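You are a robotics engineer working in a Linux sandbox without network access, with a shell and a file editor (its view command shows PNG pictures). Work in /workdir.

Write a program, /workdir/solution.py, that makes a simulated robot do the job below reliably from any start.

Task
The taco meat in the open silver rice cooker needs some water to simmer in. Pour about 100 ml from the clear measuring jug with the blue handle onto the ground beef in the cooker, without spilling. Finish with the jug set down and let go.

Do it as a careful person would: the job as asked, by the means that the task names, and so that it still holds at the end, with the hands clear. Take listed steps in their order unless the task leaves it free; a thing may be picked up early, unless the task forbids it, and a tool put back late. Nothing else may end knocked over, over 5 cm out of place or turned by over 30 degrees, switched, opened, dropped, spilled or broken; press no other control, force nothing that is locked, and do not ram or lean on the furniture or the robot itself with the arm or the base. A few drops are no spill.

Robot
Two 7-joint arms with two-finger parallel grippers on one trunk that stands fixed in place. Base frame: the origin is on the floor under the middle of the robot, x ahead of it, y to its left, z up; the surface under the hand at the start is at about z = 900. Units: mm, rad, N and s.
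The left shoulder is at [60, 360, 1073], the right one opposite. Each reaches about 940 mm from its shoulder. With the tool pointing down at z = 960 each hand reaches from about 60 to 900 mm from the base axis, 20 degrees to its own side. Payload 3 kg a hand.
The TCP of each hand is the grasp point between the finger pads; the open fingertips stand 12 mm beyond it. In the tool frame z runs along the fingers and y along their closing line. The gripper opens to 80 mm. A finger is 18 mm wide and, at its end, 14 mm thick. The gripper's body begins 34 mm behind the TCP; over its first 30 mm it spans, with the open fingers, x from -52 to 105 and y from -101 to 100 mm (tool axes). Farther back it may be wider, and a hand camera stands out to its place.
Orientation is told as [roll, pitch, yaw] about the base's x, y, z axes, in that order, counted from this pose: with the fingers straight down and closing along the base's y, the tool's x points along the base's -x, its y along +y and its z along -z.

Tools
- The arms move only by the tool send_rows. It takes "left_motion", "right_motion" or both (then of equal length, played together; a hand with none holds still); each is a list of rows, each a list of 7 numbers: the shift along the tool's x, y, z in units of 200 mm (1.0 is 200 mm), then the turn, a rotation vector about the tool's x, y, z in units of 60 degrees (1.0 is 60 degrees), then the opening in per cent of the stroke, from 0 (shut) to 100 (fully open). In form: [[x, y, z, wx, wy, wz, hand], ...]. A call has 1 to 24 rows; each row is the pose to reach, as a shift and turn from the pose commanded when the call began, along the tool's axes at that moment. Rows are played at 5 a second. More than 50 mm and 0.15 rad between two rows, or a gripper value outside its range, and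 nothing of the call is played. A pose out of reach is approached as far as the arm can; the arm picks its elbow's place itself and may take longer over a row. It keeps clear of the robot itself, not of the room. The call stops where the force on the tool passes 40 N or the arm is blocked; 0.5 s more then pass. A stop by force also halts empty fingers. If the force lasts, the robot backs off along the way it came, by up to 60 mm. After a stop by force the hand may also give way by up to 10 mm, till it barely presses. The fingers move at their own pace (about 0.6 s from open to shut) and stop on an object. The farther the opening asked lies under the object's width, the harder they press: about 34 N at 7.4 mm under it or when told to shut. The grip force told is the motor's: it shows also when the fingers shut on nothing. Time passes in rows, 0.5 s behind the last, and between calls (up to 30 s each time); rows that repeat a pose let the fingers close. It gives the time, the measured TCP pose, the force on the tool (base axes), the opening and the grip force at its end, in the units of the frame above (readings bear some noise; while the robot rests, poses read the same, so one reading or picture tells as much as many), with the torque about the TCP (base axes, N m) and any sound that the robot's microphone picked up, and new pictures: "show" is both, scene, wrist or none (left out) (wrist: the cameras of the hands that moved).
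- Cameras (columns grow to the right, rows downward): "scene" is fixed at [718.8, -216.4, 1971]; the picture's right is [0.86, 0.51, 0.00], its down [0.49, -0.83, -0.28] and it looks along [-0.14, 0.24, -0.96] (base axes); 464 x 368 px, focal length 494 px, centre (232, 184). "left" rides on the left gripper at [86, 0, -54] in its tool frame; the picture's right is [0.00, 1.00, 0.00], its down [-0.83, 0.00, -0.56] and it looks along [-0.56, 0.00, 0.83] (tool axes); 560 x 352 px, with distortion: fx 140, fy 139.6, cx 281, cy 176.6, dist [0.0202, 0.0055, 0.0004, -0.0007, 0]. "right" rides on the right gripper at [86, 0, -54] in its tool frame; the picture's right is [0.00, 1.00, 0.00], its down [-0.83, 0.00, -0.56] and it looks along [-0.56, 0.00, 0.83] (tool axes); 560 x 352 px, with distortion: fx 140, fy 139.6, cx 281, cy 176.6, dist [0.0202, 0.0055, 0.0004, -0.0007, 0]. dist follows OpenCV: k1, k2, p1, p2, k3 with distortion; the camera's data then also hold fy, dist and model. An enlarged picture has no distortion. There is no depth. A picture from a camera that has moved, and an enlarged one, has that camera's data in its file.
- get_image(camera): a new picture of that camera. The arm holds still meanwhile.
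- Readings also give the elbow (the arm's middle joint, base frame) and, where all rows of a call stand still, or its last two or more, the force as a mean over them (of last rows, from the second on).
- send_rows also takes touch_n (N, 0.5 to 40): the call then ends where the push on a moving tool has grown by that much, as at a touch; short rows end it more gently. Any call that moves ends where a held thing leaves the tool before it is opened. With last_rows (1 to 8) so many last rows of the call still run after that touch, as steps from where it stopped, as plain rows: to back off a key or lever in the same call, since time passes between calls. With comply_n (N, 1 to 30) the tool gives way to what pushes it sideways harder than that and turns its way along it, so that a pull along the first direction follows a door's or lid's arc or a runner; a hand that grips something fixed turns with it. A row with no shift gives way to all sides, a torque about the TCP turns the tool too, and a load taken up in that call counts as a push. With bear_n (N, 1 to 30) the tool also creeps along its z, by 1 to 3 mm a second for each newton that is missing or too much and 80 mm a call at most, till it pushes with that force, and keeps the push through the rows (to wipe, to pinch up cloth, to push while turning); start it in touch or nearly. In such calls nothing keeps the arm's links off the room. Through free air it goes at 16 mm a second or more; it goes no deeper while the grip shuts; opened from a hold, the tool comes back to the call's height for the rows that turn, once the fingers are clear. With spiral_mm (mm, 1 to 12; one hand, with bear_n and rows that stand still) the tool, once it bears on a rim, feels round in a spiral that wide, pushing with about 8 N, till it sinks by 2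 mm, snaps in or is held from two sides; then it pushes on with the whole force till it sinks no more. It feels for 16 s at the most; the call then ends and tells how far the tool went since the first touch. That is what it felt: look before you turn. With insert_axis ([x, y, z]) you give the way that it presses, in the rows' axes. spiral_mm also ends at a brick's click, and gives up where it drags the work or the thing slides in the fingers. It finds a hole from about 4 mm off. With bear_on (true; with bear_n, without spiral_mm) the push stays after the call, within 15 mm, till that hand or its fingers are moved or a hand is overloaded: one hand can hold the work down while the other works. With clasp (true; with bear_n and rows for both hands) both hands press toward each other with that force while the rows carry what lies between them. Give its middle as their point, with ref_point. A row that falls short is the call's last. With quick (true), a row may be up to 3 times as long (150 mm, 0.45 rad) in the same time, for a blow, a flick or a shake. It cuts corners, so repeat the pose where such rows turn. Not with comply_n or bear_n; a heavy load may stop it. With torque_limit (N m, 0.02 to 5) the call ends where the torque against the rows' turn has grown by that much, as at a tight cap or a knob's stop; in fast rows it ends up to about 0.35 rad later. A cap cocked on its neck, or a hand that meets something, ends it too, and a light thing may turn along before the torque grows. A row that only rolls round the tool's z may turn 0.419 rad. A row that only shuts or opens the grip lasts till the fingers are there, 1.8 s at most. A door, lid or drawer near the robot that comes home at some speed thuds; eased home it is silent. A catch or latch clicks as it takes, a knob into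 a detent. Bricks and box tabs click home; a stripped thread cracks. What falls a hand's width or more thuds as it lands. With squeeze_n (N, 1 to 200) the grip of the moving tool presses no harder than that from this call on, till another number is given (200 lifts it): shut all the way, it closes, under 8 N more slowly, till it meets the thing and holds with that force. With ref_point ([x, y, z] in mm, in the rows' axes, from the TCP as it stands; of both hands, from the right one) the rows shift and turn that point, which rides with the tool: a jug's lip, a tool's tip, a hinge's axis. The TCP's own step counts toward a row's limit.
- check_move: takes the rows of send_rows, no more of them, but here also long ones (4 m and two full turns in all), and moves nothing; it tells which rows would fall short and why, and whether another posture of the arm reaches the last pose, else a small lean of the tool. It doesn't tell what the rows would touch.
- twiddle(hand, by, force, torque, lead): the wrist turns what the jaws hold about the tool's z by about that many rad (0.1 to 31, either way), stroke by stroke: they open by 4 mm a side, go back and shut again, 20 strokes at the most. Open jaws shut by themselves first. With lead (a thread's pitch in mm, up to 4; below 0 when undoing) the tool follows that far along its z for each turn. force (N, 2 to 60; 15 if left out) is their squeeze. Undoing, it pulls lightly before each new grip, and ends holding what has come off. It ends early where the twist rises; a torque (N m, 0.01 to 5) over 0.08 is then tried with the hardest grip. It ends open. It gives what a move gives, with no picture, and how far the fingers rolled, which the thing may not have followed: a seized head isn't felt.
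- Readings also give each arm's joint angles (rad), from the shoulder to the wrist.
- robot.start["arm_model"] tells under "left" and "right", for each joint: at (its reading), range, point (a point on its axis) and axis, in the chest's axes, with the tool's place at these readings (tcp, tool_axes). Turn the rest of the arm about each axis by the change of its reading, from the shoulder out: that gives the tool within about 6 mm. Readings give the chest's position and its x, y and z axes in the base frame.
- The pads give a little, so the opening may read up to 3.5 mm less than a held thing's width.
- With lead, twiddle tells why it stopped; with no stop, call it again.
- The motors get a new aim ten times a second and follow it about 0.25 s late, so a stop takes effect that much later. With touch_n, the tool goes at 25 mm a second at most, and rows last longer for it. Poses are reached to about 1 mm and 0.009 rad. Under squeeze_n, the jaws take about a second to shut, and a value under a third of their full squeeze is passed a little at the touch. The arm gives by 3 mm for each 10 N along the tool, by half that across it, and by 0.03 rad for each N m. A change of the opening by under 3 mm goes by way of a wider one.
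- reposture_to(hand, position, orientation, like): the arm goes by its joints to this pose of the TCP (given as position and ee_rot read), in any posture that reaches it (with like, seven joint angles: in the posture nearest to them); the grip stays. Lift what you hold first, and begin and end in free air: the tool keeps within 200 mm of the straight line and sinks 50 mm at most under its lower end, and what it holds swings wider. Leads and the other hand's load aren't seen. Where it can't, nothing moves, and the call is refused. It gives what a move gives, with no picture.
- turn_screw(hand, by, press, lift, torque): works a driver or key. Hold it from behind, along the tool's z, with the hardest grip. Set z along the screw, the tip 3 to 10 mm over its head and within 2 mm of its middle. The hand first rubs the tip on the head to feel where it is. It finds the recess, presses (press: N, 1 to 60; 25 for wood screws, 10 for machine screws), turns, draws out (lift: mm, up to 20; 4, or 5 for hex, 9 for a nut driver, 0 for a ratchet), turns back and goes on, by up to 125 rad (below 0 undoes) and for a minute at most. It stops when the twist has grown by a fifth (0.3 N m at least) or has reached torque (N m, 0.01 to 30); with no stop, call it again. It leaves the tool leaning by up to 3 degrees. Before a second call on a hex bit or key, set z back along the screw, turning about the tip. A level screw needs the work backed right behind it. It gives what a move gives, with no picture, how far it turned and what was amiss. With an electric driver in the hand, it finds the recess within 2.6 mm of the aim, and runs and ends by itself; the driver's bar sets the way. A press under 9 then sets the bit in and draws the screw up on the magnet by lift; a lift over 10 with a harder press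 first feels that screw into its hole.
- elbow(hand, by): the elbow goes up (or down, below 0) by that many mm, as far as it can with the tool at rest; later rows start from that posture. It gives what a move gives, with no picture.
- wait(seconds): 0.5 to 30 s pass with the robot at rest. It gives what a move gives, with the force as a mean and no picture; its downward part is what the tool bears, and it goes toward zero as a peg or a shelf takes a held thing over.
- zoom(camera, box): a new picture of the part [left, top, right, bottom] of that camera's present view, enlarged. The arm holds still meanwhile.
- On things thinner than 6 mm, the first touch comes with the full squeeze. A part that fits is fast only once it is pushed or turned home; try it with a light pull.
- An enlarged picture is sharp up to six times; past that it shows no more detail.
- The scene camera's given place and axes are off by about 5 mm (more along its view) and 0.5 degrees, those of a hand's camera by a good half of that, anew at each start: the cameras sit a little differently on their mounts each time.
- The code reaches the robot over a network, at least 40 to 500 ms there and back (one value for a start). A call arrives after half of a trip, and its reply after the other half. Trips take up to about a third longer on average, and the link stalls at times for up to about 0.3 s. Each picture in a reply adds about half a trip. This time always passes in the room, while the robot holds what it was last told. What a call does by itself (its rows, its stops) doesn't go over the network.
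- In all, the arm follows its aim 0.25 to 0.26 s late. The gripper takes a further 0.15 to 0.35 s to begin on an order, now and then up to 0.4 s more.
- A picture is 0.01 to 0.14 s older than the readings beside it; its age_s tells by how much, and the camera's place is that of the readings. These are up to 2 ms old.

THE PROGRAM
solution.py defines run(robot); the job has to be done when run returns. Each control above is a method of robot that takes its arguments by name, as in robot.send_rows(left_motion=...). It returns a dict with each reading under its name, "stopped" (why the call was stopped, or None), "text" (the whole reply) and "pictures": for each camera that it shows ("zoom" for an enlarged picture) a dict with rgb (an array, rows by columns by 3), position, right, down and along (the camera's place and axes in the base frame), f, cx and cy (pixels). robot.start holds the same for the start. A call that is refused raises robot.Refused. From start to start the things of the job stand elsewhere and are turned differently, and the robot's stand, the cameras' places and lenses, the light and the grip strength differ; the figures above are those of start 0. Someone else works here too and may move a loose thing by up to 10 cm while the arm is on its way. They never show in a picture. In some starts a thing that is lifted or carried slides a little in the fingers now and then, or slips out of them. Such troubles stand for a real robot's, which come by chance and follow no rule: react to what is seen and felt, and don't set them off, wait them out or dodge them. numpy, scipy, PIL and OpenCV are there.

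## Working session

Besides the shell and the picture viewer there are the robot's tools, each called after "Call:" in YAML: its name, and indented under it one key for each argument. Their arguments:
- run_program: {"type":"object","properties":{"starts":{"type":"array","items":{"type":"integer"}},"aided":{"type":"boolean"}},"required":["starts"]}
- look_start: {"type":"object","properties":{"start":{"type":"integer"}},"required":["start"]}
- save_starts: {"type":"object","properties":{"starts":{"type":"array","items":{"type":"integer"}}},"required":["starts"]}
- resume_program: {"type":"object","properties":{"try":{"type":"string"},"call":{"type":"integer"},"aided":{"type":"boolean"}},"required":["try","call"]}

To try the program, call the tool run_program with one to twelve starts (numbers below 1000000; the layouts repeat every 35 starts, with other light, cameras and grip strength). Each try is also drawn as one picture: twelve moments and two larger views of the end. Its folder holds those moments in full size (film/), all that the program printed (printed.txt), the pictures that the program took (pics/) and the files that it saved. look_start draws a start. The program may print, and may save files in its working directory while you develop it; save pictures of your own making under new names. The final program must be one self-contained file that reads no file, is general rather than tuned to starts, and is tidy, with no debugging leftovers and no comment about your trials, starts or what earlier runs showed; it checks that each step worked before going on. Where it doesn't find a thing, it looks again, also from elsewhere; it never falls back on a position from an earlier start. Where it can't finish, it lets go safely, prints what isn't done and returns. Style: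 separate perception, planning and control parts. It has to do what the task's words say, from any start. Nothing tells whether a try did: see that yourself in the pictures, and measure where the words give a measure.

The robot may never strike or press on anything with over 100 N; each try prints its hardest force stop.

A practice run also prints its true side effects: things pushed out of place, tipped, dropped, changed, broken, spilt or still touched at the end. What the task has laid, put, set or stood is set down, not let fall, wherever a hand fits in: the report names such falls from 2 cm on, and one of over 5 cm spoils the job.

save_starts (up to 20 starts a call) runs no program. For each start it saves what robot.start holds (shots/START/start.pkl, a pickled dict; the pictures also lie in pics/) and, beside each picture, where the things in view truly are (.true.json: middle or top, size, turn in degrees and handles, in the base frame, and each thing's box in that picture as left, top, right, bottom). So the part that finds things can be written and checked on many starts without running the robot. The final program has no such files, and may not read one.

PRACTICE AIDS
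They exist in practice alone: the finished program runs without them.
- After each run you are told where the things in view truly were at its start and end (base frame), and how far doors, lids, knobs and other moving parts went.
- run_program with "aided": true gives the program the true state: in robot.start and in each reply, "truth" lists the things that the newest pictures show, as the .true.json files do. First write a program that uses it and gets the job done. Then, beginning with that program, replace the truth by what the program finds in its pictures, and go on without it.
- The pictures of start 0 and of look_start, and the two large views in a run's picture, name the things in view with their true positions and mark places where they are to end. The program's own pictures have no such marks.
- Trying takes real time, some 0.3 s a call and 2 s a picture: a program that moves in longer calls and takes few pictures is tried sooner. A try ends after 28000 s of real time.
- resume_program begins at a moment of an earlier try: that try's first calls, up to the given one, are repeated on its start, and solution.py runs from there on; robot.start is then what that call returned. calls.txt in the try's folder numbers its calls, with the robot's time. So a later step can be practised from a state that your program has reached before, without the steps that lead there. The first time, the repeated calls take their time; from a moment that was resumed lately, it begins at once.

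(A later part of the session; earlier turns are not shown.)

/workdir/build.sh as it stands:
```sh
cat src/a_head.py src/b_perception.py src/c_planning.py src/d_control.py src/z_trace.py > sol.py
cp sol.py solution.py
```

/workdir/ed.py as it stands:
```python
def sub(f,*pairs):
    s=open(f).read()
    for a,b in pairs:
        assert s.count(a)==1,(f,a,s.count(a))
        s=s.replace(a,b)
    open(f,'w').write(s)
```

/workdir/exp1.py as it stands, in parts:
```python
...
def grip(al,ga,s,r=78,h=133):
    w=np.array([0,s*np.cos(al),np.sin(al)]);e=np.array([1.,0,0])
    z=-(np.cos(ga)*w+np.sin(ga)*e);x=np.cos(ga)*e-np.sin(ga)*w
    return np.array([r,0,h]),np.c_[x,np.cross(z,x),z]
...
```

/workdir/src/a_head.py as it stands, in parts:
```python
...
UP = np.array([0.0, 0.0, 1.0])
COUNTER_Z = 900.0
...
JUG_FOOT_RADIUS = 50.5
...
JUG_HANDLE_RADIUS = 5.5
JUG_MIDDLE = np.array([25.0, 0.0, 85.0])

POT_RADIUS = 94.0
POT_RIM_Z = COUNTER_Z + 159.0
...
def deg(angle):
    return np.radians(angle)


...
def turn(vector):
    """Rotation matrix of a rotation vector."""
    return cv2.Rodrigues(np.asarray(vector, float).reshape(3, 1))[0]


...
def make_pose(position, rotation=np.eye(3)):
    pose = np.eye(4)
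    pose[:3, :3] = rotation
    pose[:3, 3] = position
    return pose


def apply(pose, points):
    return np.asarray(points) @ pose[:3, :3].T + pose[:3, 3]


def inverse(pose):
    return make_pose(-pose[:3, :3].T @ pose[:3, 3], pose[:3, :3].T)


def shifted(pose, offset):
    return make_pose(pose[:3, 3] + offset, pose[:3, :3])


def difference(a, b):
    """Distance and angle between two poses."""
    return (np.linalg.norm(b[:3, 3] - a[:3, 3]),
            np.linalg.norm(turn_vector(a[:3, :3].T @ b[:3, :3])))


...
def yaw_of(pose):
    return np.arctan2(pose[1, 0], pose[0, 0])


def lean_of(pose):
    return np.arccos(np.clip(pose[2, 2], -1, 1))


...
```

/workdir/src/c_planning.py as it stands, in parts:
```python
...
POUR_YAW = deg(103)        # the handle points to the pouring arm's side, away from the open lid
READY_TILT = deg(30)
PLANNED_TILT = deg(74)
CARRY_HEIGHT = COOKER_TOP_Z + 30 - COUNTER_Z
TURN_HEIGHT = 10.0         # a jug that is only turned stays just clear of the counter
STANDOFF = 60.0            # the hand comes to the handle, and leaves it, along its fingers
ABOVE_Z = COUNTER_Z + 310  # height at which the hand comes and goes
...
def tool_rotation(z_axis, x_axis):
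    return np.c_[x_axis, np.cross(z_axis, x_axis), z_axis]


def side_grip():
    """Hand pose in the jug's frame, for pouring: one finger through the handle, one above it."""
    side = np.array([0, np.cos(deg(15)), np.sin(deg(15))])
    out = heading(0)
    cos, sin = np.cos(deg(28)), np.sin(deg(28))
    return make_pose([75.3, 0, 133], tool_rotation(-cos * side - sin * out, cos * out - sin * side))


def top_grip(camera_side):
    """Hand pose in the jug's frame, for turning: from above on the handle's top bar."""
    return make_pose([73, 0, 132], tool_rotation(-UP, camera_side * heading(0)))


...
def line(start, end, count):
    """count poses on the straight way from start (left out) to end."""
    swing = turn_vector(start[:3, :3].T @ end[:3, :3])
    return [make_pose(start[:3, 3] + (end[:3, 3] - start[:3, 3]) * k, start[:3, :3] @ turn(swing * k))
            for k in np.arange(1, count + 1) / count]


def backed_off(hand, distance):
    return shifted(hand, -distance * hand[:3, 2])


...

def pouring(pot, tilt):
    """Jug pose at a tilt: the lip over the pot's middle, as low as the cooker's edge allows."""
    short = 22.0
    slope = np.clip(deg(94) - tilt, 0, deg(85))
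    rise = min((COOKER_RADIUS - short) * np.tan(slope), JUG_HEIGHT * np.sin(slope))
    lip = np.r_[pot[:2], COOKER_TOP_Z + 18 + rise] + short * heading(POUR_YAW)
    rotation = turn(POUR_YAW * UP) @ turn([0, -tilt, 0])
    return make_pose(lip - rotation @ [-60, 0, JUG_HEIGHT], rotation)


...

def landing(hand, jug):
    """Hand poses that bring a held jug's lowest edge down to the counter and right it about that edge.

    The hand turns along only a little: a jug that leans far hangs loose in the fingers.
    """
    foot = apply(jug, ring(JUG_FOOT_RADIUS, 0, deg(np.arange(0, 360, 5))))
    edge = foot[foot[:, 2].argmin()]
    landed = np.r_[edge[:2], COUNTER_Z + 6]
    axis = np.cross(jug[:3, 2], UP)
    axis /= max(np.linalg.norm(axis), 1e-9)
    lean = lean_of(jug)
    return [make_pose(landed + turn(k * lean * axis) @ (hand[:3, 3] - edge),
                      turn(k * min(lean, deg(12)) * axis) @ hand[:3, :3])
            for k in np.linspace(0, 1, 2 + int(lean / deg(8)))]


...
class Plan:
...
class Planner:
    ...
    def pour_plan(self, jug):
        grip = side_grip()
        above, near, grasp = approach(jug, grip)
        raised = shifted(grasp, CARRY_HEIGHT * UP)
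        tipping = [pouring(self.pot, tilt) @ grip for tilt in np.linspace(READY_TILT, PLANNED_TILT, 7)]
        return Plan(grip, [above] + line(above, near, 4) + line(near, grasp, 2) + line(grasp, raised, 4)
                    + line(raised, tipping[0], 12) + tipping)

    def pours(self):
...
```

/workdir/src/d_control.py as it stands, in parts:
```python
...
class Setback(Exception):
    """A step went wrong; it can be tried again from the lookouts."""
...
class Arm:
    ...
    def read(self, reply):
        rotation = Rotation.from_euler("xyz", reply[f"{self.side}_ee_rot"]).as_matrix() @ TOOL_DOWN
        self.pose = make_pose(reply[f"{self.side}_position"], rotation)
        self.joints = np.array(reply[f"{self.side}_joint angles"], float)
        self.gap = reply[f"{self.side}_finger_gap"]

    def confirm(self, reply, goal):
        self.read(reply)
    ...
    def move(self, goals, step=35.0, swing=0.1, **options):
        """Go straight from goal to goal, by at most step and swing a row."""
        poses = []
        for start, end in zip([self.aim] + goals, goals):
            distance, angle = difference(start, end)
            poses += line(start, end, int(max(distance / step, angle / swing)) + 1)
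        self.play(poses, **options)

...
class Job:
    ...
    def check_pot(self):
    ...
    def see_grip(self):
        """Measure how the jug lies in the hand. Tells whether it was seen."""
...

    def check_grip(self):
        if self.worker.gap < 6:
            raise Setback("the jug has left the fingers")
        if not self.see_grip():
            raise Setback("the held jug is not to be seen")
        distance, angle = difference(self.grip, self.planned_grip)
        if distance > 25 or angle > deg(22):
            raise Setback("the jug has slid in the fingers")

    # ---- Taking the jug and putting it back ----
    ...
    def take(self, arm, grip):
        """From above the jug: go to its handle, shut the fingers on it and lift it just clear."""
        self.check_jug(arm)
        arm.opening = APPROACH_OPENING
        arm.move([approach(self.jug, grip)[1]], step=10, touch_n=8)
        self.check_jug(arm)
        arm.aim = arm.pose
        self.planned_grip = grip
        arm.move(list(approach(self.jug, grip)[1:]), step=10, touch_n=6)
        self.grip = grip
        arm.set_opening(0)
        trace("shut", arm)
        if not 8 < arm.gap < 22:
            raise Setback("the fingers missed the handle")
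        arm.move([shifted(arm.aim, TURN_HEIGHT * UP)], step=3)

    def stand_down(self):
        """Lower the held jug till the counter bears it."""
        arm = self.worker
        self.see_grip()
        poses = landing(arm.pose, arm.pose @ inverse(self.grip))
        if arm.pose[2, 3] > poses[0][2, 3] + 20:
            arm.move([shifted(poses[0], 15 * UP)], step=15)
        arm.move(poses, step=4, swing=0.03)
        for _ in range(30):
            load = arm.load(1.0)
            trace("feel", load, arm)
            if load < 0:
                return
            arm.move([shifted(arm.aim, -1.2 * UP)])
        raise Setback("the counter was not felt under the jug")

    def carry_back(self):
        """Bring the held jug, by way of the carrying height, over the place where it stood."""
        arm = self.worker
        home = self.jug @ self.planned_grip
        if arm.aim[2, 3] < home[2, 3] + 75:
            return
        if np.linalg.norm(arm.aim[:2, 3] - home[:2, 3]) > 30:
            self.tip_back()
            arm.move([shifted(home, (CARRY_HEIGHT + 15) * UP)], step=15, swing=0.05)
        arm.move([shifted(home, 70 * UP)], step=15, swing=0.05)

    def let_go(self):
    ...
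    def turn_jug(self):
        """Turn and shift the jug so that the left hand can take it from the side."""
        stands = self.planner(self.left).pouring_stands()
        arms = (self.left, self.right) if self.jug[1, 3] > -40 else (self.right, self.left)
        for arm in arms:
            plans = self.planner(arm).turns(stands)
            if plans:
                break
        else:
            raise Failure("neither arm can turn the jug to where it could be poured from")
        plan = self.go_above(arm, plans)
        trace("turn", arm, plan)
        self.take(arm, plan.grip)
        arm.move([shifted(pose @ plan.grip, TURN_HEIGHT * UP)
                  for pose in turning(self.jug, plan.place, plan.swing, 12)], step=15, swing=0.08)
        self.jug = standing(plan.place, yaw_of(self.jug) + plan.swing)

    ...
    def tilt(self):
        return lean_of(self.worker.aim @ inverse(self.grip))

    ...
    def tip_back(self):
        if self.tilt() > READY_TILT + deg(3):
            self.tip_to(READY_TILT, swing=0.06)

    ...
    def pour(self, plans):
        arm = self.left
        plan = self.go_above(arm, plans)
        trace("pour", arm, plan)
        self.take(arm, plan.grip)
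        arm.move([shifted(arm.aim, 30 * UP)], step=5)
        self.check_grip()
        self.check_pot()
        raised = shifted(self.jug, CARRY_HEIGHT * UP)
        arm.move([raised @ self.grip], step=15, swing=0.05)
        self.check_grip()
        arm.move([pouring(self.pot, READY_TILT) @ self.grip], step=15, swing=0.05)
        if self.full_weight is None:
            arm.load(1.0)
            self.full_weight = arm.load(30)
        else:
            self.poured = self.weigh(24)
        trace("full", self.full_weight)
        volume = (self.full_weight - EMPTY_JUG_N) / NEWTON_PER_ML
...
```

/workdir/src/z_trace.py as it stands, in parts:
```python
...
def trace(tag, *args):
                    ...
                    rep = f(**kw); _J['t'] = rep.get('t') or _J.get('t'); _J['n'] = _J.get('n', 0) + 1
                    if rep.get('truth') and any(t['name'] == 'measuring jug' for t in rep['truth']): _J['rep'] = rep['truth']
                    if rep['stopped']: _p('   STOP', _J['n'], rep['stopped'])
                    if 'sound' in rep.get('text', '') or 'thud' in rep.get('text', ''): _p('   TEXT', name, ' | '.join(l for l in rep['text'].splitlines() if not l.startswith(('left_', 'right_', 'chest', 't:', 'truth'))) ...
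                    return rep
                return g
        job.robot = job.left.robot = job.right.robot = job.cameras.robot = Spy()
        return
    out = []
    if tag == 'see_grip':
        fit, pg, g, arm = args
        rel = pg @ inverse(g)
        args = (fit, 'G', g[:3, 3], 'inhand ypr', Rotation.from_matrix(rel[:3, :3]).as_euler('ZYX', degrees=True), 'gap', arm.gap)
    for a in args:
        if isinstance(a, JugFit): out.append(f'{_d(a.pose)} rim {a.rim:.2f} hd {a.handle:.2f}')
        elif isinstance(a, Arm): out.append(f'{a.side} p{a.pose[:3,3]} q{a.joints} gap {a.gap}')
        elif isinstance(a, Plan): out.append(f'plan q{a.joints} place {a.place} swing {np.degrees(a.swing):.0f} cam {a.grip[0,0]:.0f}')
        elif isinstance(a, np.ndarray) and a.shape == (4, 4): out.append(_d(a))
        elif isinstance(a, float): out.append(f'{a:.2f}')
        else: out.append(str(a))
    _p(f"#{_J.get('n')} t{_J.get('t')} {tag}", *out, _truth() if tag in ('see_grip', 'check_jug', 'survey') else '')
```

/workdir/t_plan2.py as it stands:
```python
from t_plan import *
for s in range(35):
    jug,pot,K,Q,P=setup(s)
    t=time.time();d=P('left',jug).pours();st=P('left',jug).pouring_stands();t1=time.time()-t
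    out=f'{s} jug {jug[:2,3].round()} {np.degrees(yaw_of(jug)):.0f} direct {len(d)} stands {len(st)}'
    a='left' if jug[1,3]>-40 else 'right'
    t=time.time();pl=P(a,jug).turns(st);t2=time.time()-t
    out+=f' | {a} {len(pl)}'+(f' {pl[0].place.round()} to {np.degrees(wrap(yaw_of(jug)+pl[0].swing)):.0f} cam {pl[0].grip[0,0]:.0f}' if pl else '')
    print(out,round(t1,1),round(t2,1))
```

Call:
resume_program:
  try: "018_start9"
  call: 128
  aided: true

```text
start 9: the program ran to its end; ended at 182 s after 0 calls; force stops 0; side effects: none; picture: runs/021_start9/film.png
truly, at the start (base frame, mm): measuring jug middle [406.0, 105.0, 973.0], turned 106.0 degrees; inner pot middle [825.0, -32.0, 998.0], turned -124.0 degrees
truly, at the end (base frame, mm): measuring jug middle [504.0, 79.0, 973.0], turned 153.0 degrees; inner pot middle [825.0, -32.0, 998.0], turned -124.0 degrees; lid release button middle [735.0, 30.0, 1028.0], slid to -0.0 (shut 0.0, open 4.0); potato wedge bag middle [758.0, 221.0, 920.0]; rice cooker middle [830.0, -36.0, 982.0], turned -124.0 degrees
truly, parts that move: lid release button slides from 0 (shut) to 4 (open) mm: -0 at the start, -0 to -0 on the way, -0 at the end
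```

Call:
resume_program:
  try: "018_start9"
  call: 158
  aided: true

```text
start 9: the program ran to its end; ended at 226 s after 0 calls; force stops 0; side effects: none; picture: runs/022_start9/film.png
truly, at the start (base frame, mm): measuring jug middle [406.0, 105.0, 973.0], turned 106.0 degrees; inner pot middle [825.0, -32.0, 998.0], turned -124.0 degrees
truly, at the end (base frame, mm): measuring jug middle [505.0, 78.0, 973.0], turned 153.0 degrees; inner pot middle [825.0, -32.0, 998.0], turned -124.0 degrees; lid release button middle [735.0, 30.0, 1028.0], slid to -0.0 (shut 0.0, open 4.0); potato wedge bag middle [758.0, 221.0, 920.0]; rice cooker middle [830.0, -36.0, 982.0], turned -124.0 degrees; small bowl middle [620.0, 445.0, 920.0], turned -90.0 degrees
truly, parts that move: lid release button slides from 0 (shut) to 4 (open) mm: -0 at the start, -0 to -0 on the way, -0 at the end
```

Call:
resume_program:
  try: "018_start9"
  call: 173
  aided: true

```text
start 9: the program ran to its end; ended at 249 s after 0 calls; force stops 0; side effects: none; picture: runs/023_start9/film.png
truly, at the start (base frame, mm): measuring jug middle [406.0, 105.0, 973.0], turned 106.0 degrees; inner pot middle [825.0, -32.0, 998.0], turned -124.0 degrees
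truly, at the end (base frame, mm): measuring jug middle [510.0, 79.0, 973.0], turned 151.0 degrees; inner pot middle [825.0, -32.0, 998.0], turned -124.0 degrees; lid release button middle [735.0, 30.0, 1028.0], slid to -0.0 (shut 0.0, open 4.0); potato wedge bag middle [758.0, 221.0, 920.0]; rice cooker middle [830.0, -36.0, 982.0], turned -124.0 degrees; small bowl middle [620.0, 445.0, 920.0], turned -90.0 degrees
truly, parts that move: lid release button slides from 0 (shut) to 4 (open) mm: -0 at the start, -0 to -0 on the way, -0 at the end
```

```bash
cd /workdir && cat > e1.py <<'EOF'
from ed import sub
sub('src/a_head.py',
("""JUG_MIDDLE = np.array([25.0, 0.0, 85.0])
""","""JUG_MIDDLE = np.array([25.0, 0.0, 85.0])
JUG_HOLD = np.array([73.0, 0.0, 133.0])    # middle of the handle's straight top bar
"""))
sub('src/c_planning.py',
("""READY_TILT = deg(30)
""","""CARRY_TILT = deg(30)       # near the tilt at which the jug hangs, so it hardly levers the fingers open
"""),
("""STANDOFF = 60.0 ""","""PAD_AHEAD = 3.3            # from the TCP to the middle of the finger pads
STANDOFF = 60.0 """),
("""    return make_pose([75.3, 0, 133], tool_rotation(-cos * side - sin * out, cos * out - sin * side))
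""","""    return backed_off(make_pose(JUG_HOLD, tool_rotation(-cos * side - sin * out, cos * out - sin * side)), PAD_AHEAD)
"""),
("make_pose([73, 0, 132],","make_pose(JUG_HOLD,"),
("""def pouring(pot, tilt):""","""def swung(jug, tilt, height):
    \"\"\"Pose of a jug tipped forward about its handle, its lowest edge at a height over the counter.\"\"\"
    rotation = turn(yaw_of(jug) * UP) @ turn([0, -tilt, 0])
    position = apply(jug, JUG_HOLD) - rotation @ JUG_HOLD
    return make_pose([*position[:2], COUNTER_Z + height + JUG_FOOT_RADIUS * np.sin(tilt)], rotation)


def lifting(jug):
    \"\"\"Poses of a jug that tips to the carrying tilt as it leaves the counter.\"\"\"
    return [swung(jug, k * CARRY_TILT, 3 + 12 * k) for k in np.linspace(0, 1, 6)]


def pouring(pot, tilt):"""),
("""def landing(hand, jug):
    \"\"\"Hand poses that bring a held jug's lowest edge down to the counter and right it about that edge.

    The hand turns along only a little: a jug that leans far hangs loose in the fingers.
    \"\"\"
""","""def landing(hand, jug, most_turn):
    \"\"\"Hand poses that bring a held jug's lowest edge down to the counter and right it about that edge.

    The hand turns along by most_turn at the most: a jug that leans farther hangs loose in the fingers.
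    \"\"\"
"""),
("min(lean, deg(12))","min(lean, most_turn)"),
("""        raised = shifted(grasp, CARRY_HEIGHT * UP)
        tipping = [pouring(self.pot, tilt) @ grip for tilt in np.linspace(READY_TILT, PLANNED_TILT, 7)]
        return Plan(grip, [above] + line(above, near, 4) + line(near, grasp, 2) + line(grasp, raised, 4)
                    + line(raised, tipping[0], 12) + tipping)
""","""        lifted = [pose @ grip for pose in lifting(jug)]
        raised = swung(jug, CARRY_TILT, CARRY_HEIGHT) @ grip
        tipping = [pouring(self.pot, tilt) @ grip for tilt in np.linspace(CARRY_TILT, PLANNED_TILT, 7)]
        return Plan(grip, [above] + line(above, near, 4) + line(near, grasp, 2) + lifted
                    + line(lifted[-1], raised, 4) + line(raised, tipping[0], 12) + tipping)
"""),
)
s=open('src/d_control.py').read().replace('READY_TILT','CARRY_TILT');open('src/d_control.py','w').write(s)
sub('src/d_control.py',
("""        self.gap = reply[f"{self.side}_finger_gap"]
""","""        self.gap = reply[f"{self.side}_finger_gap"]
        trace("force", self, reply[f"{self.side}_gripper_force"])
"""),
("""    def check_grip(self):
        if self.worker.gap < 6:
            raise Setback("the jug has left the fingers")
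        if not self.see_grip():
            raise Setback("the held jug is not to be seen")
        distance, angle = difference(self.grip, self.planned_grip)
        if distance > 25 or angle > deg(22):
            raise Setback("the jug has slid in the fingers")
""","""    def check_grip(self, most_slide=11.0, most_turn=deg(20)):
        \"\"\"The handle must still lie between the pads; it has least room along the fingers.\"\"\"
        if self.worker.gap < 6:
            raise Setback("the jug has left the fingers")
        if not self.see_grip():
            raise Setback("the held jug is not to be seen")
        slide = self.grip[:3, 3] - self.planned_grip[:3, 3]
        distance, angle = difference(self.grip, self.planned_grip)
        if abs(slide[1]) > most_slide or distance > 25 or angle > most_turn:
            raise Setback("the jug has slid in the fingers")
"""),
("""        \"\"\"From above the jug: go to its handle, shut the fingers on it and lift it just clear.\"\"\"
""","""        \"\"\"From above the jug: go to its handle and shut the fingers on it.\"\"\"
"""),
("""            raise Setback("the fingers missed the handle")
        arm.move([shifted(arm.aim, TURN_HEIGHT * UP)], step=3)
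""","""            raise Setback("the fingers missed the handle")
"""),
("""        poses = landing(arm.pose, arm.pose @ inverse(self.grip))
""","""        hand_tilt = lean_of(arm.pose @ inverse(self.planned_grip))
        poses = landing(arm.pose, arm.pose @ inverse(self.grip), hand_tilt + deg(12))
"""),
("""        \"\"\"Bring the held jug, by way of the carrying height, over the place where it stood.\"\"\"
        arm = self.worker
        home = self.jug @ self.planned_grip
        if arm.aim[2, 3] < home[2, 3] + 75:
            return
        if np.linalg.norm(arm.aim[:2, 3] - home[:2, 3]) > 30:
            self.tip_back()
            arm.move([shifted(home, (CARRY_HEIGHT + 15) * UP)], step=15, swing=0.05)
        arm.move([shifted(home, 70 * UP)], step=15, swing=0.05)
""","""        \"\"\"Bring a lifted jug back over the place where it stood, and nearly right it there.\"\"\"
        arm = self.worker
        grasp = self.jug @ self.planned_grip
        if arm.aim[2, 3] < grasp[2, 3] + 40:
            return

        def swing_to(tilt, height, **pace):
            arm.move([swung(grasp @ inverse(self.grip), tilt, height) @ self.grip], **pace)

        if np.linalg.norm(arm.aim[:2, 3] - grasp[:2, 3]) > 50:
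            self.tip_back()
            swing_to(CARRY_TILT, CARRY_HEIGHT + 10, step=15, swing=0.05)
        self.see_grip()
        swing_to(CARRY_TILT, 30, step=15, swing=0.05)
        self.see_grip()
        if self.tilt() < CARRY_TILT + deg(8):
            swing_to(deg(8), 10, step=6, swing=0.04)
"""),
("""        self.take(arm, plan.grip)
        arm.move([shifted(pose @ plan.grip, TURN_HEIGHT * UP)
""","""        self.take(arm, plan.grip)
        arm.move([shifted(arm.aim, TURN_HEIGHT * UP)], step=3)
        arm.move([shifted(pose @ plan.grip, TURN_HEIGHT * UP)
"""),
("""        arm.move([shifted(arm.aim, 30 * UP)], step=5)
        self.check_grip()
        self.check_pot()
        raised = shifted(self.jug, CARRY_HEIGHT * UP)
        arm.move([raised @ self.grip], step=15, swing=0.05)
""","""        arm.move([pose @ plan.grip for pose in lifting(self.jug)], step=6, swing=0.04)
        self.check_grip(most_slide=7, most_turn=deg(11))
        self.check_pot()
        arm.move([swung(arm.aim @ inverse(self.grip), CARRY_TILT, CARRY_HEIGHT) @ self.grip], step=15, swing=0.05)
"""),
)
sub('src/z_trace.py',
("""    out = []
""","""    if tag == 'force':
        args[0].force = args[1]; return
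    out = []
"""),
("q{a.joints} gap {a.gap}')","q{a.joints} gap {a.gap}/{a.force:.0f}N')"))
EOF
python3 e1.py && sh build.sh && python3 t_plan2.py
```

```text
0 jug [483. 104.] 70 direct 0 stands 15 | left 15 [519. 120.] to 150 cam 1 0.5 0.3
1 jug [ 440. -173.] -107 direct 0 stands 22 | right 22 [520. -30.] to 150 cam 1 0.6 0.3
2 jug [488.  55.] -161 direct 1 stands 15 | left 30 [479.  70.] to -165 cam 1 0.5 0.3
3 jug [506. -67.] -10 direct 0 stands 22 | right 44 [520. -30.] to 150 cam -1 0.7 0.8
4 jug [461.  18.] -82 direct 0 stands 22 | left 22 [520.  70.] to -165 cam -1 0.6 0.3
5 jug [ 466. -116.] 43 direct 1 stands 22 | right 30 [520. -30.] to 150 cam -1 0.6 0.5
6 jug [329. 128.] 39 direct 0 stands 15 | left 23 [519. 120.] to 150 cam 1 0.5 0.4
7 jug [ 579. -132.] -168 direct 0 stands 22 | right 44 [560. -30.] to 150 cam -1 0.6 0.4
8 jug [396.  31.] -167 direct 0 stands 15 | left 30 [479.  70.] to -165 cam -1 0.5 0.3
9 jug [412.  82.] 106 direct 0 stands 22 | left 22 [520.  70.] to 150 cam 1 0.6 0.4
10 jug [366. -39.] 64 direct 0 stands 15 | left 19 [519. -30.] to 150 cam 1 0.5 0.3
11 jug [449. 117.] -84 direct 0 stands 22 | left 22 [520. 120.] to -165 cam -1 0.6 0.3
12 jug [365. 173.] 46 direct 0 stands 15 | left 23 [519. 120.] to 150 cam 1 0.4 0.3
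13 jug [549.  85.] 77 direct 0 stands 22 | left 22 [560.  70.] to 150 cam 1 0.6 0.3
14 jug [465.  31.] 10 direct 0 stands 15 | left 30 [519.  20.] to 150 cam 1 0.4 0.5
15 jug [ 349. -318.] -70 direct 0 stands 14 | right 18 [519. -30.] to 150 cam 1 0.5 0.3
16 jug [ 491. -142.] 96 direct 1 stands 22 | right 41 [520. -30.] to 150 cam -1 0.6 0.3
17 jug [387.  12.] 52 direct 0 stands 22 | left 26 [520.  20.] to 150 cam 1 0.6 0.4
18 jug [483. 133.] 122 direct 0 stands 14 | left 14 [519. 120.] to 150 cam 1 0.4 0.2
19 jug [ 479. -205.] -51 direct 0 stands 22 | right 36 [520. -30.] to 150 cam 1 0.6 0.6
20 jug [439.  52.] -24 direct 0 stands 15 | left 30 [479.  70.] to -165 cam -1 0.5 0.5
21 jug [474.  89.] 166 direct 1 stands 22 | left 44 [520.  70.] to 165 cam 1 0.6 0.5
22 jug [ 486. -123.] -115 direct 0 stands 22 | right 22 [520. -30.] to 150 cam 1 0.6 0.3
23 jug [346. 138.] 168 direct 0 stands 15 | left 30 [479. 120.] to -180 cam 1 0.4 0.3
24 jug [ 434. -164.] -39 direct 0 stands 22 | right 40 [520. -30.] to 150 cam 1 0.6 0.5
25 jug [ 487. -206.] 134 direct 0 stands 22 | right 44 [520. -30.] to 150 cam -1 0.6 0.5
26 jug [ 460. -163.] -96 direct 0 stands 22 | right 22 [520. -30.] to 150 cam 1 0.6 0.3
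27 jug [520. 212.] -37 direct 0 stands 22 | left 40 [520. 120.] to -165 cam -1 0.6 0.7
28 jug [ 476. -106.] -112 direct 0 stands 22 | right 22 [520. -30.] to 150 cam 1 0.6 0.3
29 jug [439.  20.] -72 direct 0 stands 22 | left 22 [520.  70.] to -165 cam -1 0.6 0.4
30 jug [532. 180.] -94 direct 0 stands 22 | left 22 [520. 120.] to -165 cam -1 0.5 0.3
31 jug [584. 119.] -78 direct 0 stands 22 | left 22 [560. 120.] to -165 cam -1 0.6 0.4
32 jug [ 501. -104.] -164 direct 0 stands 22 | right 44 [520. -30.] to 150 cam -1 0.6 0.5
33 jug [383.  22.] -59 direct 0 stands 22 | left 36 [520.  70.] to -165 cam -1 0.6 0.6
34 jug [ 535. -299.] -1 direct 0 stands 22 | right 44 [520. -30.] to 150 cam -1 0.6 0.7
```

Call:
run_program:
  starts: [9,5,6,16,2,21,13,14,18,24,26,28]
  aided: true

```text
start 9: the program ran to its end; ended at 189 s after 157 calls; force stops 7, the hardest at 59 N; side effects: water jug tipped; taco shell tipped; spilled 280 ml or g; something was spilt; picture: runs/024_start9/film.png
truly, at the start (base frame, mm): measuring jug middle [406.0, 105.0, 973.0], turned 106.0 degrees; inner pot middle [825.0, -32.0, 998.0], turned -124.0 degrees
truly, at the end (base frame, mm): measuring jug middle [352.0, 164.0, 943.0], turned 106.0 degrees; inner pot middle [825.0, -32.0, 998.0], turned -124.0 degrees
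truly, parts that move: lid release button slides from 0 (shut) to 4 (open) mm: -0 at the start, -0 to -0 on the way, -0 at the end; cook button slides from 0 (shut) to 2 (open) mm: -0 at the start, -0 to -0 on the way, -0 at the end; warm button slides from 0 (shut) to 2 (open) mm: -0 at the start, -0 to -0 on the way, -0 at the end; orange air fryer timer dial turns from 0 (shut) to 240 (open) degrees: 0 at the start, 0 to 0 on the way, 0 at the end; orange air fryer heat dial turns from 0 (shut) to 240 (open) degrees: 0 at the start, 0 to 0 on the way, 0 at the end; rice cooker lid turns from 0 (shut) to 91 (open) degrees: 91 at the start, 91 to 91 on the way, 91 at the end
Setback: the jug has slid in the fingers
Setback: the left arm: stopped in row 22 (left hand): the held thing left the tool; the commanded pose is now the measured one
Setback: the left arm: stopped in row 9 (left hand): the force on the tool passed its limit at 54 N (the readings are from after the stop); the commanded pose is now the measured one
Setback: the left arm: stopped in row 9 (left hand): the force on the tool passed its limit at 59 N (the readings are from after the stop); the commanded pose is now the measured one
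Setback: the left arm: stopped in row 9 (left hand): the force on the tool passed its limit at 45 N (the readings are from after the stop); the commanded pose is now the measured one
Setback: the left arm: stopped in row 9 (left hand): the force on the tool passed its limit at 53 N (the readings are from after the stop); the commanded pose is now the measured one
Setback: the left arm: stopped in row 9 (left hand): the force on the tool passed its limit at 51 N (the readings are from after the stop); the commanded pose is now the measured one
Setback: the left arm: stopped in row 10 (left hand): the force on the tool passed its limit at 52 N (the readings are from after the stop); the commanded pose is now the measured one
Setback: the left arm: stopped in row 10 (left hand): the force on the tool passed its limit at 46 N (the readings are from after the stop); the commanded pose is now the measured one
Not done: the jug was not found standing. About 0 ml poured.

start 5: the program ran to its end; ended at 234 s after 110 calls; force stops 0; side effects: none; picture: runs/024_start5/film.png
truly, at the start (base frame, mm): measuring jug middle [484.0, -99.0, 973.0], turned 43.0 degrees; inner pot middle [825.0, 18.0, 998.0], turned -124.0 degrees; lid release button middle [735.0, 80.0, 1028.0], slid to -0.0 (shut 0.0, open 4.0)
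truly, at the end (base frame, mm): measuring jug middle [499.0, -87.0, 973.0], turned 43.0 degrees; inner pot middle [825.0, 18.0, 998.0], turned -124.0 degrees
truly, parts that move: lid release button slides from 0 (shut) to 4 (open) mm: -0 at the start, -0 to -0 on the way, -0 at the end; rice cooker lid turns from 0 (shut) to 91 (open) degrees: 91 at the start, 91 to 91 on the way, 91 at the end; cook button slides from 0 (shut) to 2 (open) mm: -0 at the start, -0 to -0 on the way, -0 at the end; warm button slides from 0 (shut) to 2 (open) mm: -0 at the start, -0 to -0 on the way, -0 at the end; orange air fryer timer dial turns from 0 (shut) to 240 (open) degrees: 0 at the start, 0 to 0 on the way, 0 at the end; orange air fryer heat dial turns from 0 (shut) to 240 (open) degrees: 0 at the start, 0 to 0 on the way, 0 at the end
Done: about 99 ml poured by weight; the jug stands on the counter.

start 6: the program ran to its end; ended at 307 s after 147 calls; force stops 0; side effects: none; picture: runs/024_start6/film.png
truly, at the start (base frame, mm): measuring jug middle [348.0, 142.0, 973.0], turned 39.0 degrees; inner pot middle [775.0, 68.0, 998.0], turned -125.0 degrees; lid release button middle [685.0, 130.0, 1028.0], slid to -0.0 (shut 0.0, open 4.0); orange air fryer heat dial middle [874.0, 308.0, 1167.0], turned to 0.0 degrees (shut 0.0, open 240.0)
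truly, at the end (base frame, mm): measuring jug middle [468.0, 166.0, 973.0], turned 169.0 degrees; inner pot middle [775.0, 68.0, 998.0], turned -125.0 degrees; black air fryer plug middle [540.0, -538.0, 1062.0], turned 180.0 degrees
truly, parts that move: lid release button slides from 0 (shut) to 4 (open) mm: -0 at the start, -0 to -0 on the way, -0 at the end; orange air fryer heat dial turns from 0 (shut) to 240 (open) degrees: 0 at the start, 0 to 0 on the way, 0 at the end; cook button slides from 0 (shut) to 2 (open) mm: -0 at the start, -0 to -0 on the way, -0 at the end; warm button slides from 0 (shut) to 2 (open) mm: -0 at the start, -0 to -0 on the way, -0 at the end; orange air fryer timer dial turns from 0 (shut) to 240 (open) degrees: 0 at the start, 0 to 0 on the way, 0 at the end; rice cooker lid turns from 0 (shut) to 91 (open) degrees: 91 at the start, 91 to 91 on the way, 91 at the end
Done: about 100 ml poured by weight; the jug stands on the counter.

start 16: the program ran to its end; ended at 228 s after 114 calls; force stops 0; side effects: none; picture: runs/024_start16/film.png
truly, at the start (base frame, mm): measuring jug middle [489.0, -118.0, 973.0], turned 96.0 degrees; inner pot middle [875.0, 68.0, 998.0], turned -124.0 degrees
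truly, at the end (base frame, mm): measuring jug middle [483.0, -96.0, 973.0], turned 94.0 degrees; inner pot middle [875.0, 68.0, 998.0], turned -124.0 degrees
truly, parts that move: lid release button slides from 0 (shut) to 4 (open) mm: -0 at the start, -0 to -0 on the way, -0 at the end; cook button slides from 0 (shut) to 2 (open) mm: -0 at the start, -0 to -0 on the way, -0 at the end; warm button slides from 0 (shut) to 2 (open) mm: -0 at the start, -0 to -0 on the way, -0 at the end; orange air fryer timer dial turns from 0 (shut) to 240 (open) degrees: 0 at the start, 0 to 0 on the way, 0 at the end; rice cooker lid turns from 0 (shut) to 91 (open) degrees: 91 at the start, 91 to 91 on the way, 91 at the end; orange air fryer heat dial turns from 0 (shut) to 240 (open) degrees: 0 at the start, 0 to 0 on the way, 0 at the end
Done: about 106 ml poured by weight; the jug stands on the counter.

start 2: the program ran to its end; ended at 235 s after 105 calls; force stops 0; side effects: none; picture: runs/024_start2/film.png
truly, at the start (base frame, mm): measuring jug middle [465.0, 48.0, 973.0], turned -161.0 degrees; inner pot middle [775.0, 18.0, 998.0], turned -124.0 degrees; lid release button middle [685.0, 80.0, 1028.0], slid to -0.0 (shut 0.0, open 4.0)
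truly, at the end (base frame, mm): measuring jug middle [440.0, 38.0, 973.0], turned -162.0 degrees; inner pot middle [775.0, 18.0, 998.0], turned -124.0 degrees
truly, parts that move: lid release button slides from 0 (shut) to 4 (open) mm: -0 at the start, -0 to -0 on the way, -0 at the end; cook button slides from 0 (shut) to 2 (open) mm: -0 at the start, -0 to -0 on the way, -0 at the end; warm button slides from 0 (shut) to 2 (open) mm: -0 at the start, -0 to -0 on the way, -0 at the end; orange air fryer timer dial turns from 0 (shut) to 240 (open) degrees: 0 at the start, 0 to 0 on the way, 0 at the end; orange air fryer heat dial turns from 0 (shut) to 240 (open) degrees: 0 at the start, 0 to 0 on the way, 0 at the end; rice cooker lid turns from 0 (shut) to 91 (open) degrees: 91 at the start, 91 to 91 on the way, 91 at the end
Done: about 92 ml poured by weight; the jug stands on the counter.

start 21: the program ran to its end; ended at 217 s after 108 calls; force stops 0; side effects: none; picture: runs/024_start21/film.png
truly, at the start (base frame, mm): measuring jug middle [451.0, 95.0, 973.0], turned 166.0 degrees; inner pot middle [825.0, 68.0, 998.0], turned -124.0 degrees; lid release button middle [735.0, 130.0, 1028.0], slid to -0.0 (shut 0.0, open 4.0)
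truly, at the end (base frame, mm): measuring jug middle [429.0, 99.0, 973.0], turned 166.0 degrees; inner pot middle [825.0, 68.0, 998.0], turned -124.0 degrees; black air fryer plug middle [590.0, -538.0, 1062.0], turned -180.0 degrees
truly, parts that move: lid release button slides from 0 (shut) to 4 (open) mm: -0 at the start, -0 to -0 on the way, -0 at the end; cook button slides from 0 (shut) to 2 (open) mm: -0 at the start, -0 to -0 on the way, -0 at the end; warm button slides from 0 (shut) to 2 (open) mm: -0 at the start, -0 to -0 on the way, -0 at the end; orange air fryer timer dial turns from 0 (shut) to 240 (open) degrees: 0 at the start, 0 to 0 on the way, 0 at the end; orange air fryer heat dial turns from 0 (shut) to 240 (open) degrees: 0 at the start, 0 to 0 on the way, 0 at the end; rice cooker lid turns from 0 (shut) to 91 (open) degrees: 91 at the start, 91 to 91 on the way, 91 at the end
Done: about 95 ml poured by weight; the jug stands on the counter.

start 13: the program ran to its end; ended at 239 s after 128 calls; force stops 0; side effects: none; picture: runs/024_start13/film.png
truly, at the start (base frame, mm): measuring jug middle [555.0, 107.0, 973.0], turned 77.0 degrees; inner pot middle [825.0, 18.0, 998.0], turned -125.0 degrees; lid release button middle [735.0, 80.0, 1028.0], slid to -0.0 (shut 0.0, open 4.0)
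truly, at the end (base frame, mm): measuring jug middle [512.0, 92.0, 973.0], turned 148.0 degrees; inner pot middle [825.0, 18.0, 998.0], turned -125.0 degrees
truly, parts that move: lid release button slides from 0 (shut) to 4 (open) mm: -0 at the start, -0 to -0 on the way, -0 at the end; orange air fryer heat dial turns from 0 (shut) to 240 (open) degrees: 0 at the start, 0 to 0 on the way, 0 at the end; orange air fryer timer dial turns from 0 (shut) to 240 (open) degrees: 0 at the start, 0 to 0 on the way, 0 at the end; rice cooker lid turns from 0 (shut) to 91 (open) degrees: 91 at the start, 91 to 91 on the way, 91 at the end; cook button slides from 0 (shut) to 2 (open) mm: -0 at the start, -0 to -0 on the way, -0 at the end; warm button slides from 0 (shut) to 2 (open) mm: -0 at the start, -0 to -0 on the way, -0 at the end
Done: about 96 ml poured by weight; the jug stands on the counter.

start 14: the program ran to its end; ended at 305 s after 153 calls; force stops 0; side effects: none; picture: runs/024_start14/film.png
truly, at the start (base frame, mm): measuring jug middle [488.0, 36.0, 973.0], turned 10.0 degrees; inner pot middle [775.0, 18.0, 998.0], turned -124.0 degrees; orange air fryer heat dial middle [874.0, 258.0, 1167.0], turned to 0.0 degrees (shut 0.0, open 240.0); lid release button middle [685.0, 80.0, 1028.0], slid to -0.0 (shut 0.0, open 4.0); orange air fryer timer dial middle [903.0, 134.0, 1167.0], turned to 0.0 degrees (shut 0.0, open 240.0); potato wedge bag middle [708.0, 271.0, 920.0]
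truly, at the end (base frame, mm): measuring jug middle [483.0, 63.0, 973.0], turned 157.0 degrees; inner pot middle [775.0, 18.0, 998.0], turned -124.0 degrees
truly, parts that move: orange air fryer heat dial turns from 0 (shut) to 240 (open) degrees: 0 at the start, 0 to 0 on the way, 0 at the end; lid release button slides from 0 (shut) to 4 (open) mm: -0 at the start, -0 to -0 on the way, -0 at the end; orange air fryer timer dial turns from 0 (shut) to 240 (open) degrees: 0 at the start, 0 to 0 on the way, 0 at the end; rice cooker lid turns from 0 (shut) to 91 (open) degrees: 91 at the start, 91 to 91 on the way, 91 at the end; cook button slides from 0 (shut) to 2 (open) mm: -0 at the start, -0 to -0 on the way, -0 at the end; warm button slides from 0 (shut) to 2 (open) mm: -0 at the start, -0 to -0 on the way, -0 at the end
Done: about 96 ml poured by weight; the jug stands on the counter.

start 18: the program ran to its end; ended at 269 s after 141 calls; force stops 0; side effects: none; picture: runs/024_start18/film.png
truly, at the start (base frame, mm): measuring jug middle [470.0, 154.0, 973.0], turned 122.0 degrees; inner pot middle [775.0, 68.0, 998.0], turned -124.0 degrees; lid release button middle [685.0, 130.0, 1028.0], slid to -0.0 (shut 0.0, open 4.0)
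truly, at the end (base frame, mm): measuring jug middle [463.0, 150.0, 973.0], turned 151.0 degrees; inner pot middle [775.0, 68.0, 998.0], turned -124.0 degrees; black air fryer plug middle [540.0, -538.0, 1062.0], turned -180.0 degrees
truly, parts that move: lid release button slides from 0 (shut) to 4 (open) mm: -0 at the start, -0 to -0 on the way, -0 at the end; orange air fryer heat dial turns from 0 (shut) to 240 (open) degrees: 0 at the start, 0 to 0 on the way, 0 at the end; cook button slides from 0 (shut) to 2 (open) mm: -0 at the start, -0 to -0 on the way, -0 at the end; warm button slides from 0 (shut) to 2 (open) mm: -0 at the start, -0 to -0 on the way, -0 at the end; orange air fryer timer dial turns from 0 (shut) to 240 (open) degrees: 0 at the start, 0 to 0 on the way, 0 at the end; rice cooker lid turns from 0 (shut) to 91 (open) degrees: 91 at the start, 91 to 91 on the way, 91 at the end
Done: about 99 ml poured by weight; the jug stands on the counter.

start 24: the program ran to its end; ended at 284 s after 146 calls; force stops 0; side effects: none; picture: runs/024_start24/film.png
truly, at the start (base frame, mm): measuring jug middle [452.0, -179.0, 973.0], turned -39.0 degrees; inner pot middle [825.0, -32.0, 998.0], turned -125.0 degrees; lid release button middle [735.0, 30.0, 1028.0], slid to -0.0 (shut 0.0, open 4.0); black air fryer plug middle [590.0, -638.0, 1062.0], turned 180.0 degrees
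truly, at the end (base frame, mm): measuring jug middle [476.0, 7.0, 973.0], turned 148.0 degrees; inner pot middle [825.0, -32.0, 998.0], turned -125.0 degrees
truly, parts that move: lid release button slides from 0 (shut) to 4 (open) mm: -0 at the start, -0 to -0 on the way, -0 at the end; cook button slides from 0 (shut) to 2 (open) mm: -0 at the start, -0 to -0 on the way, -0 at the end; warm button slides from 0 (shut) to 2 (open) mm: -0 at the start, -0 to -0 on the way, -0 at the end; orange air fryer timer dial turns from 0 (shut) to 240 (open) degrees: 0 at the start, 0 to 0 on the way, 0 at the end; orange air fryer heat dial turns from 0 (shut) to 240 (open) degrees: 0 at the start, 0 to 0 on the way, 0 at the end; rice cooker lid turns from 0 (shut) to 91 (open) degrees: 91 at the start, 91 to 91 on the way, 91 at the end
Done: about 96 ml poured by weight; the jug stands on the counter.

start 26: the program ran to its end; ended at 316 s after 151 calls; force stops 0; side effects: none; picture: runs/024_start26/film.png
truly, at the start (base frame, mm): measuring jug middle [458.0, -187.0, 973.0], turned -96.0 degrees; inner pot middle [825.0, -32.0, 998.0], turned -124.0 degrees
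truly, at the end (base frame, mm): measuring jug middle [469.0, -3.0, 973.0], turned 147.0 degrees; inner pot middle [825.0, -32.0, 998.0], turned -124.0 degrees
truly, parts that move: lid release button slides from 0 (shut) to 4 (open) mm: -0 at the start, -0 to -0 on the way, -0 at the end; cook button slides from 0 (shut) to 2 (open) mm: -0 at the start, -0 to -0 on the way, -0 at the end; warm button slides from 0 (shut) to 2 (open) mm: -0 at the start, -0 to -0 on the way, -0 at the end; orange air fryer timer dial turns from 0 (shut) to 240 (open) degrees: 0 at the start, 0 to 0 on the way, 0 at the end; orange air fryer heat dial turns from 0 (shut) to 240 (open) degrees: 0 at the start, 0 to 0 on the way, 0 at the end; rice cooker lid turns from 0 (shut) to 91 (open) degrees: 91 at the start, 91 to 91 on the way, 91 at the end
Done: about 104 ml poured by weight; the jug stands on the counter.

start 28: the program ran to its end; ended at 283 s after 139 calls; force stops 0; side effects: none; picture: runs/024_start28/film.png
truly, at the start (base frame, mm): measuring jug middle [467.0, -128.0, 973.0], turned -112.0 degrees; inner pot middle [825.0, 18.0, 998.0], turned -124.0 degrees; black air fryer plug middle [590.0, -588.0, 1062.0], turned -180.0 degrees
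truly, at the end (base frame, mm): measuring jug middle [483.0, -4.0, 973.0], turned 151.0 degrees; inner pot middle [825.0, 18.0, 998.0], turned -124.0 degrees
truly, parts that move: lid release button slides from 0 (shut) to 4 (open) mm: -0 at the start, -0 to -0 on the way, -0 at the end; cook button slides from 0 (shut) to 2 (open) mm: -0 at the start, -0 to -0 on the way, -0 at the end; warm button slides from 0 (shut) to 2 (open) mm: -0 at the start, -0 to -0 on the way, -0 at the end; orange air fryer timer dial turns from 0 (shut) to 240 (open) degrees: 0 at the start, 0 to 0 on the way, 0 at the end; orange air fryer heat dial turns from 0 (shut) to 240 (open) degrees: 0 at the start, 0 to 0 on the way, 0 at the end; rice cooker lid turns from 0 (shut) to 91 (open) degrees: 91 at the start, 91 to 91 on the way, 91 at the end
Done: about 109 ml poured by weight; the jug stands on the counter.
```

```bash
cd /workdir && python3 rep.py 024
```

```text
2 POUR gap12.1/27N G(68 3 136|-0 2 0) G(76 3 135|-1 -1 -0) W4.53 G(71 2 132|-0 -1 -0) t61.8 t63.3 => 92.20 G(75 3 135|-1 -1 -0) G(70 3 135|-1 1 -0) G(76 3 135|-1 -1 -0)
5 POUR gap12.4/20N G(74 3 133|-1 -1 -0) W4.54 t61.3 t62.6 t63.3 => 99.11
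6 turn-l111 gap12.0/22N G(75 1 133|0 -5 1) POUR gap12.3/22N W4.49 G(78 10 134|3 -2 5) t61.6 t63.1 t63.7 t64.2 => 99.78 G(83 14 132|6 -7 7) G(85 14 132|15 -13 9)
9 turn-l43 gap12.2/21N G(67 4 145|1 0 0) POUR gap12.9/20N G(74 2 131|-1 -2 -1) W4.52 G(78 13 134|4 -3 3) !#68 t109.6 SETBACK the jug has slid in the fingers !TEXT send_rows left joints allow a turn about the tool's z of: [3.491, -3.316] | heard: thud | stopped in row  !#70 t117.5 SETBACK the left arm: stopped in row 22 (left hand): the held thing left the tool G(78 16 136|1 -0 2)rim0.15 G(78 16 136|1 -0 2)rim0.16 !#78 t124.8 SETBACK the left arm: stopped in row 9 (left hand): the force on the tool passed its limit at 54 N  G(78 16 136|1 -0 2)rim0.12 G(78 16 136|1 -0 2)rim0.22 !#86 t130.8 SETBACK the left arm: stopped in row 9 (left hand): the force on the tool passed its limit at 59 N  G(78 16 136|1 -0 2)rim0.15 G(78 16 136|1 -0 2)rim0.19 !#94 t136.7 SETBACK the left arm: stopped in row 9 (left hand): the force on the tool passed its limit at 45 N  G(78 16 136|1 -0 2)rim0.15 G(78 16 136|1 -0 2)rim0.15 !#102 t142.5 SETBACK the left arm: stopped in row 9 (left hand): the force on the tool passed its limit at 53 N G(78 16 136|1 -0 2)rim0.11 G(78 16 136|1 -0 2)rim0.18 !#110 t148.4 SETBACK the left arm: stopped in row 9 (left hand): the force on the tool passed its limit at 51 N G(78 16 136|1 -0 2)rim0.14 G(78 16 136|1 -0 2)rim0.21 !#118 t154.4 SETBACK the left arm: stopped in row 10 (left hand): the force on the tool passed its limit at 52  G(78 16 136|1 -0 2)rim0.16 G(78 16 136|1 -0 2)rim0.09 !#126 t160.3 SETBACK the left arm: stopped in row 10 (left hand): the force on the tool passed its limit at 46  G(78 16 136|1 -0 2)rim0.14 G(78 16 136|1 -0 2)rim0.18
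13 turn-l73 gap12.0/38N G(75 1 131|0 -5 1) POUR gap13.0/38N W4.50 t62.2 t63.4 => 96.16
14 turn-l141 gap12.2/28N G(72 2 143|1 -0 -1) POUR gap13.0/28N G(73 6 132|1 -1 1) W4.54 G(76 12 134|4 -3 3) t61.1 t62.5 t63.2 t63.6 => 95.71 G(79 15 134|3 -3 5)
16 POUR gap12.4/33N G(74 2 134|-2 -1 -1) W4.53 t61.9 G(70 0 129|-2 -1 -2) t63.0 t63.9 => 106.35 G(74 3 135|-2 -0 -2)
18 turn-l28 gap12.2/34N G(72 -3 133|0 -5 1) POUR gap12.3/34N G(76 3 137|-1 -1 -0) W4.49 t62.2 t63.4 t64.1 => 99.45 G(76 7 137|0 -1 1)
21 POUR gap12.3/20N G(69 0 138|-1 2 -2) W4.52 t61.7 t63.2 t64.0 => 95.48 G(73 1 130|-0 -2 -0) G(73 2 133|-0 -1 -1)
24 turn-r-172 gap12.2/31N G(73 -2 134|-1 -5 -2) POUR gap12.7/31N G(75 3 134|-1 -2 -0) G(76 7 135|-1 -1 1) W4.50 G(71 6 131|-0 -1 1) t62.0 t63.2 t63.9 => 95.71 G(76 8 134|-1 -1 1)
26 turn-r-114 gap12.1/28N G(72 -2 131|-1 -5 1)rim0.56 POUR gap13.0/28N G(76 3 135|-2 -2 -1) W4.57 t61.4 t62.8 t63.7 t63.9 => 104.32
28 turn-r-98 gap12.2/23N G(69 1 139|-1 0 -0) POUR gap12.2/22N G(72 2 130|-0 -1 0) W4.57 t61.8 t62.9 t63.4 => 108.85 G(80 7 134|2 -2 3)
```

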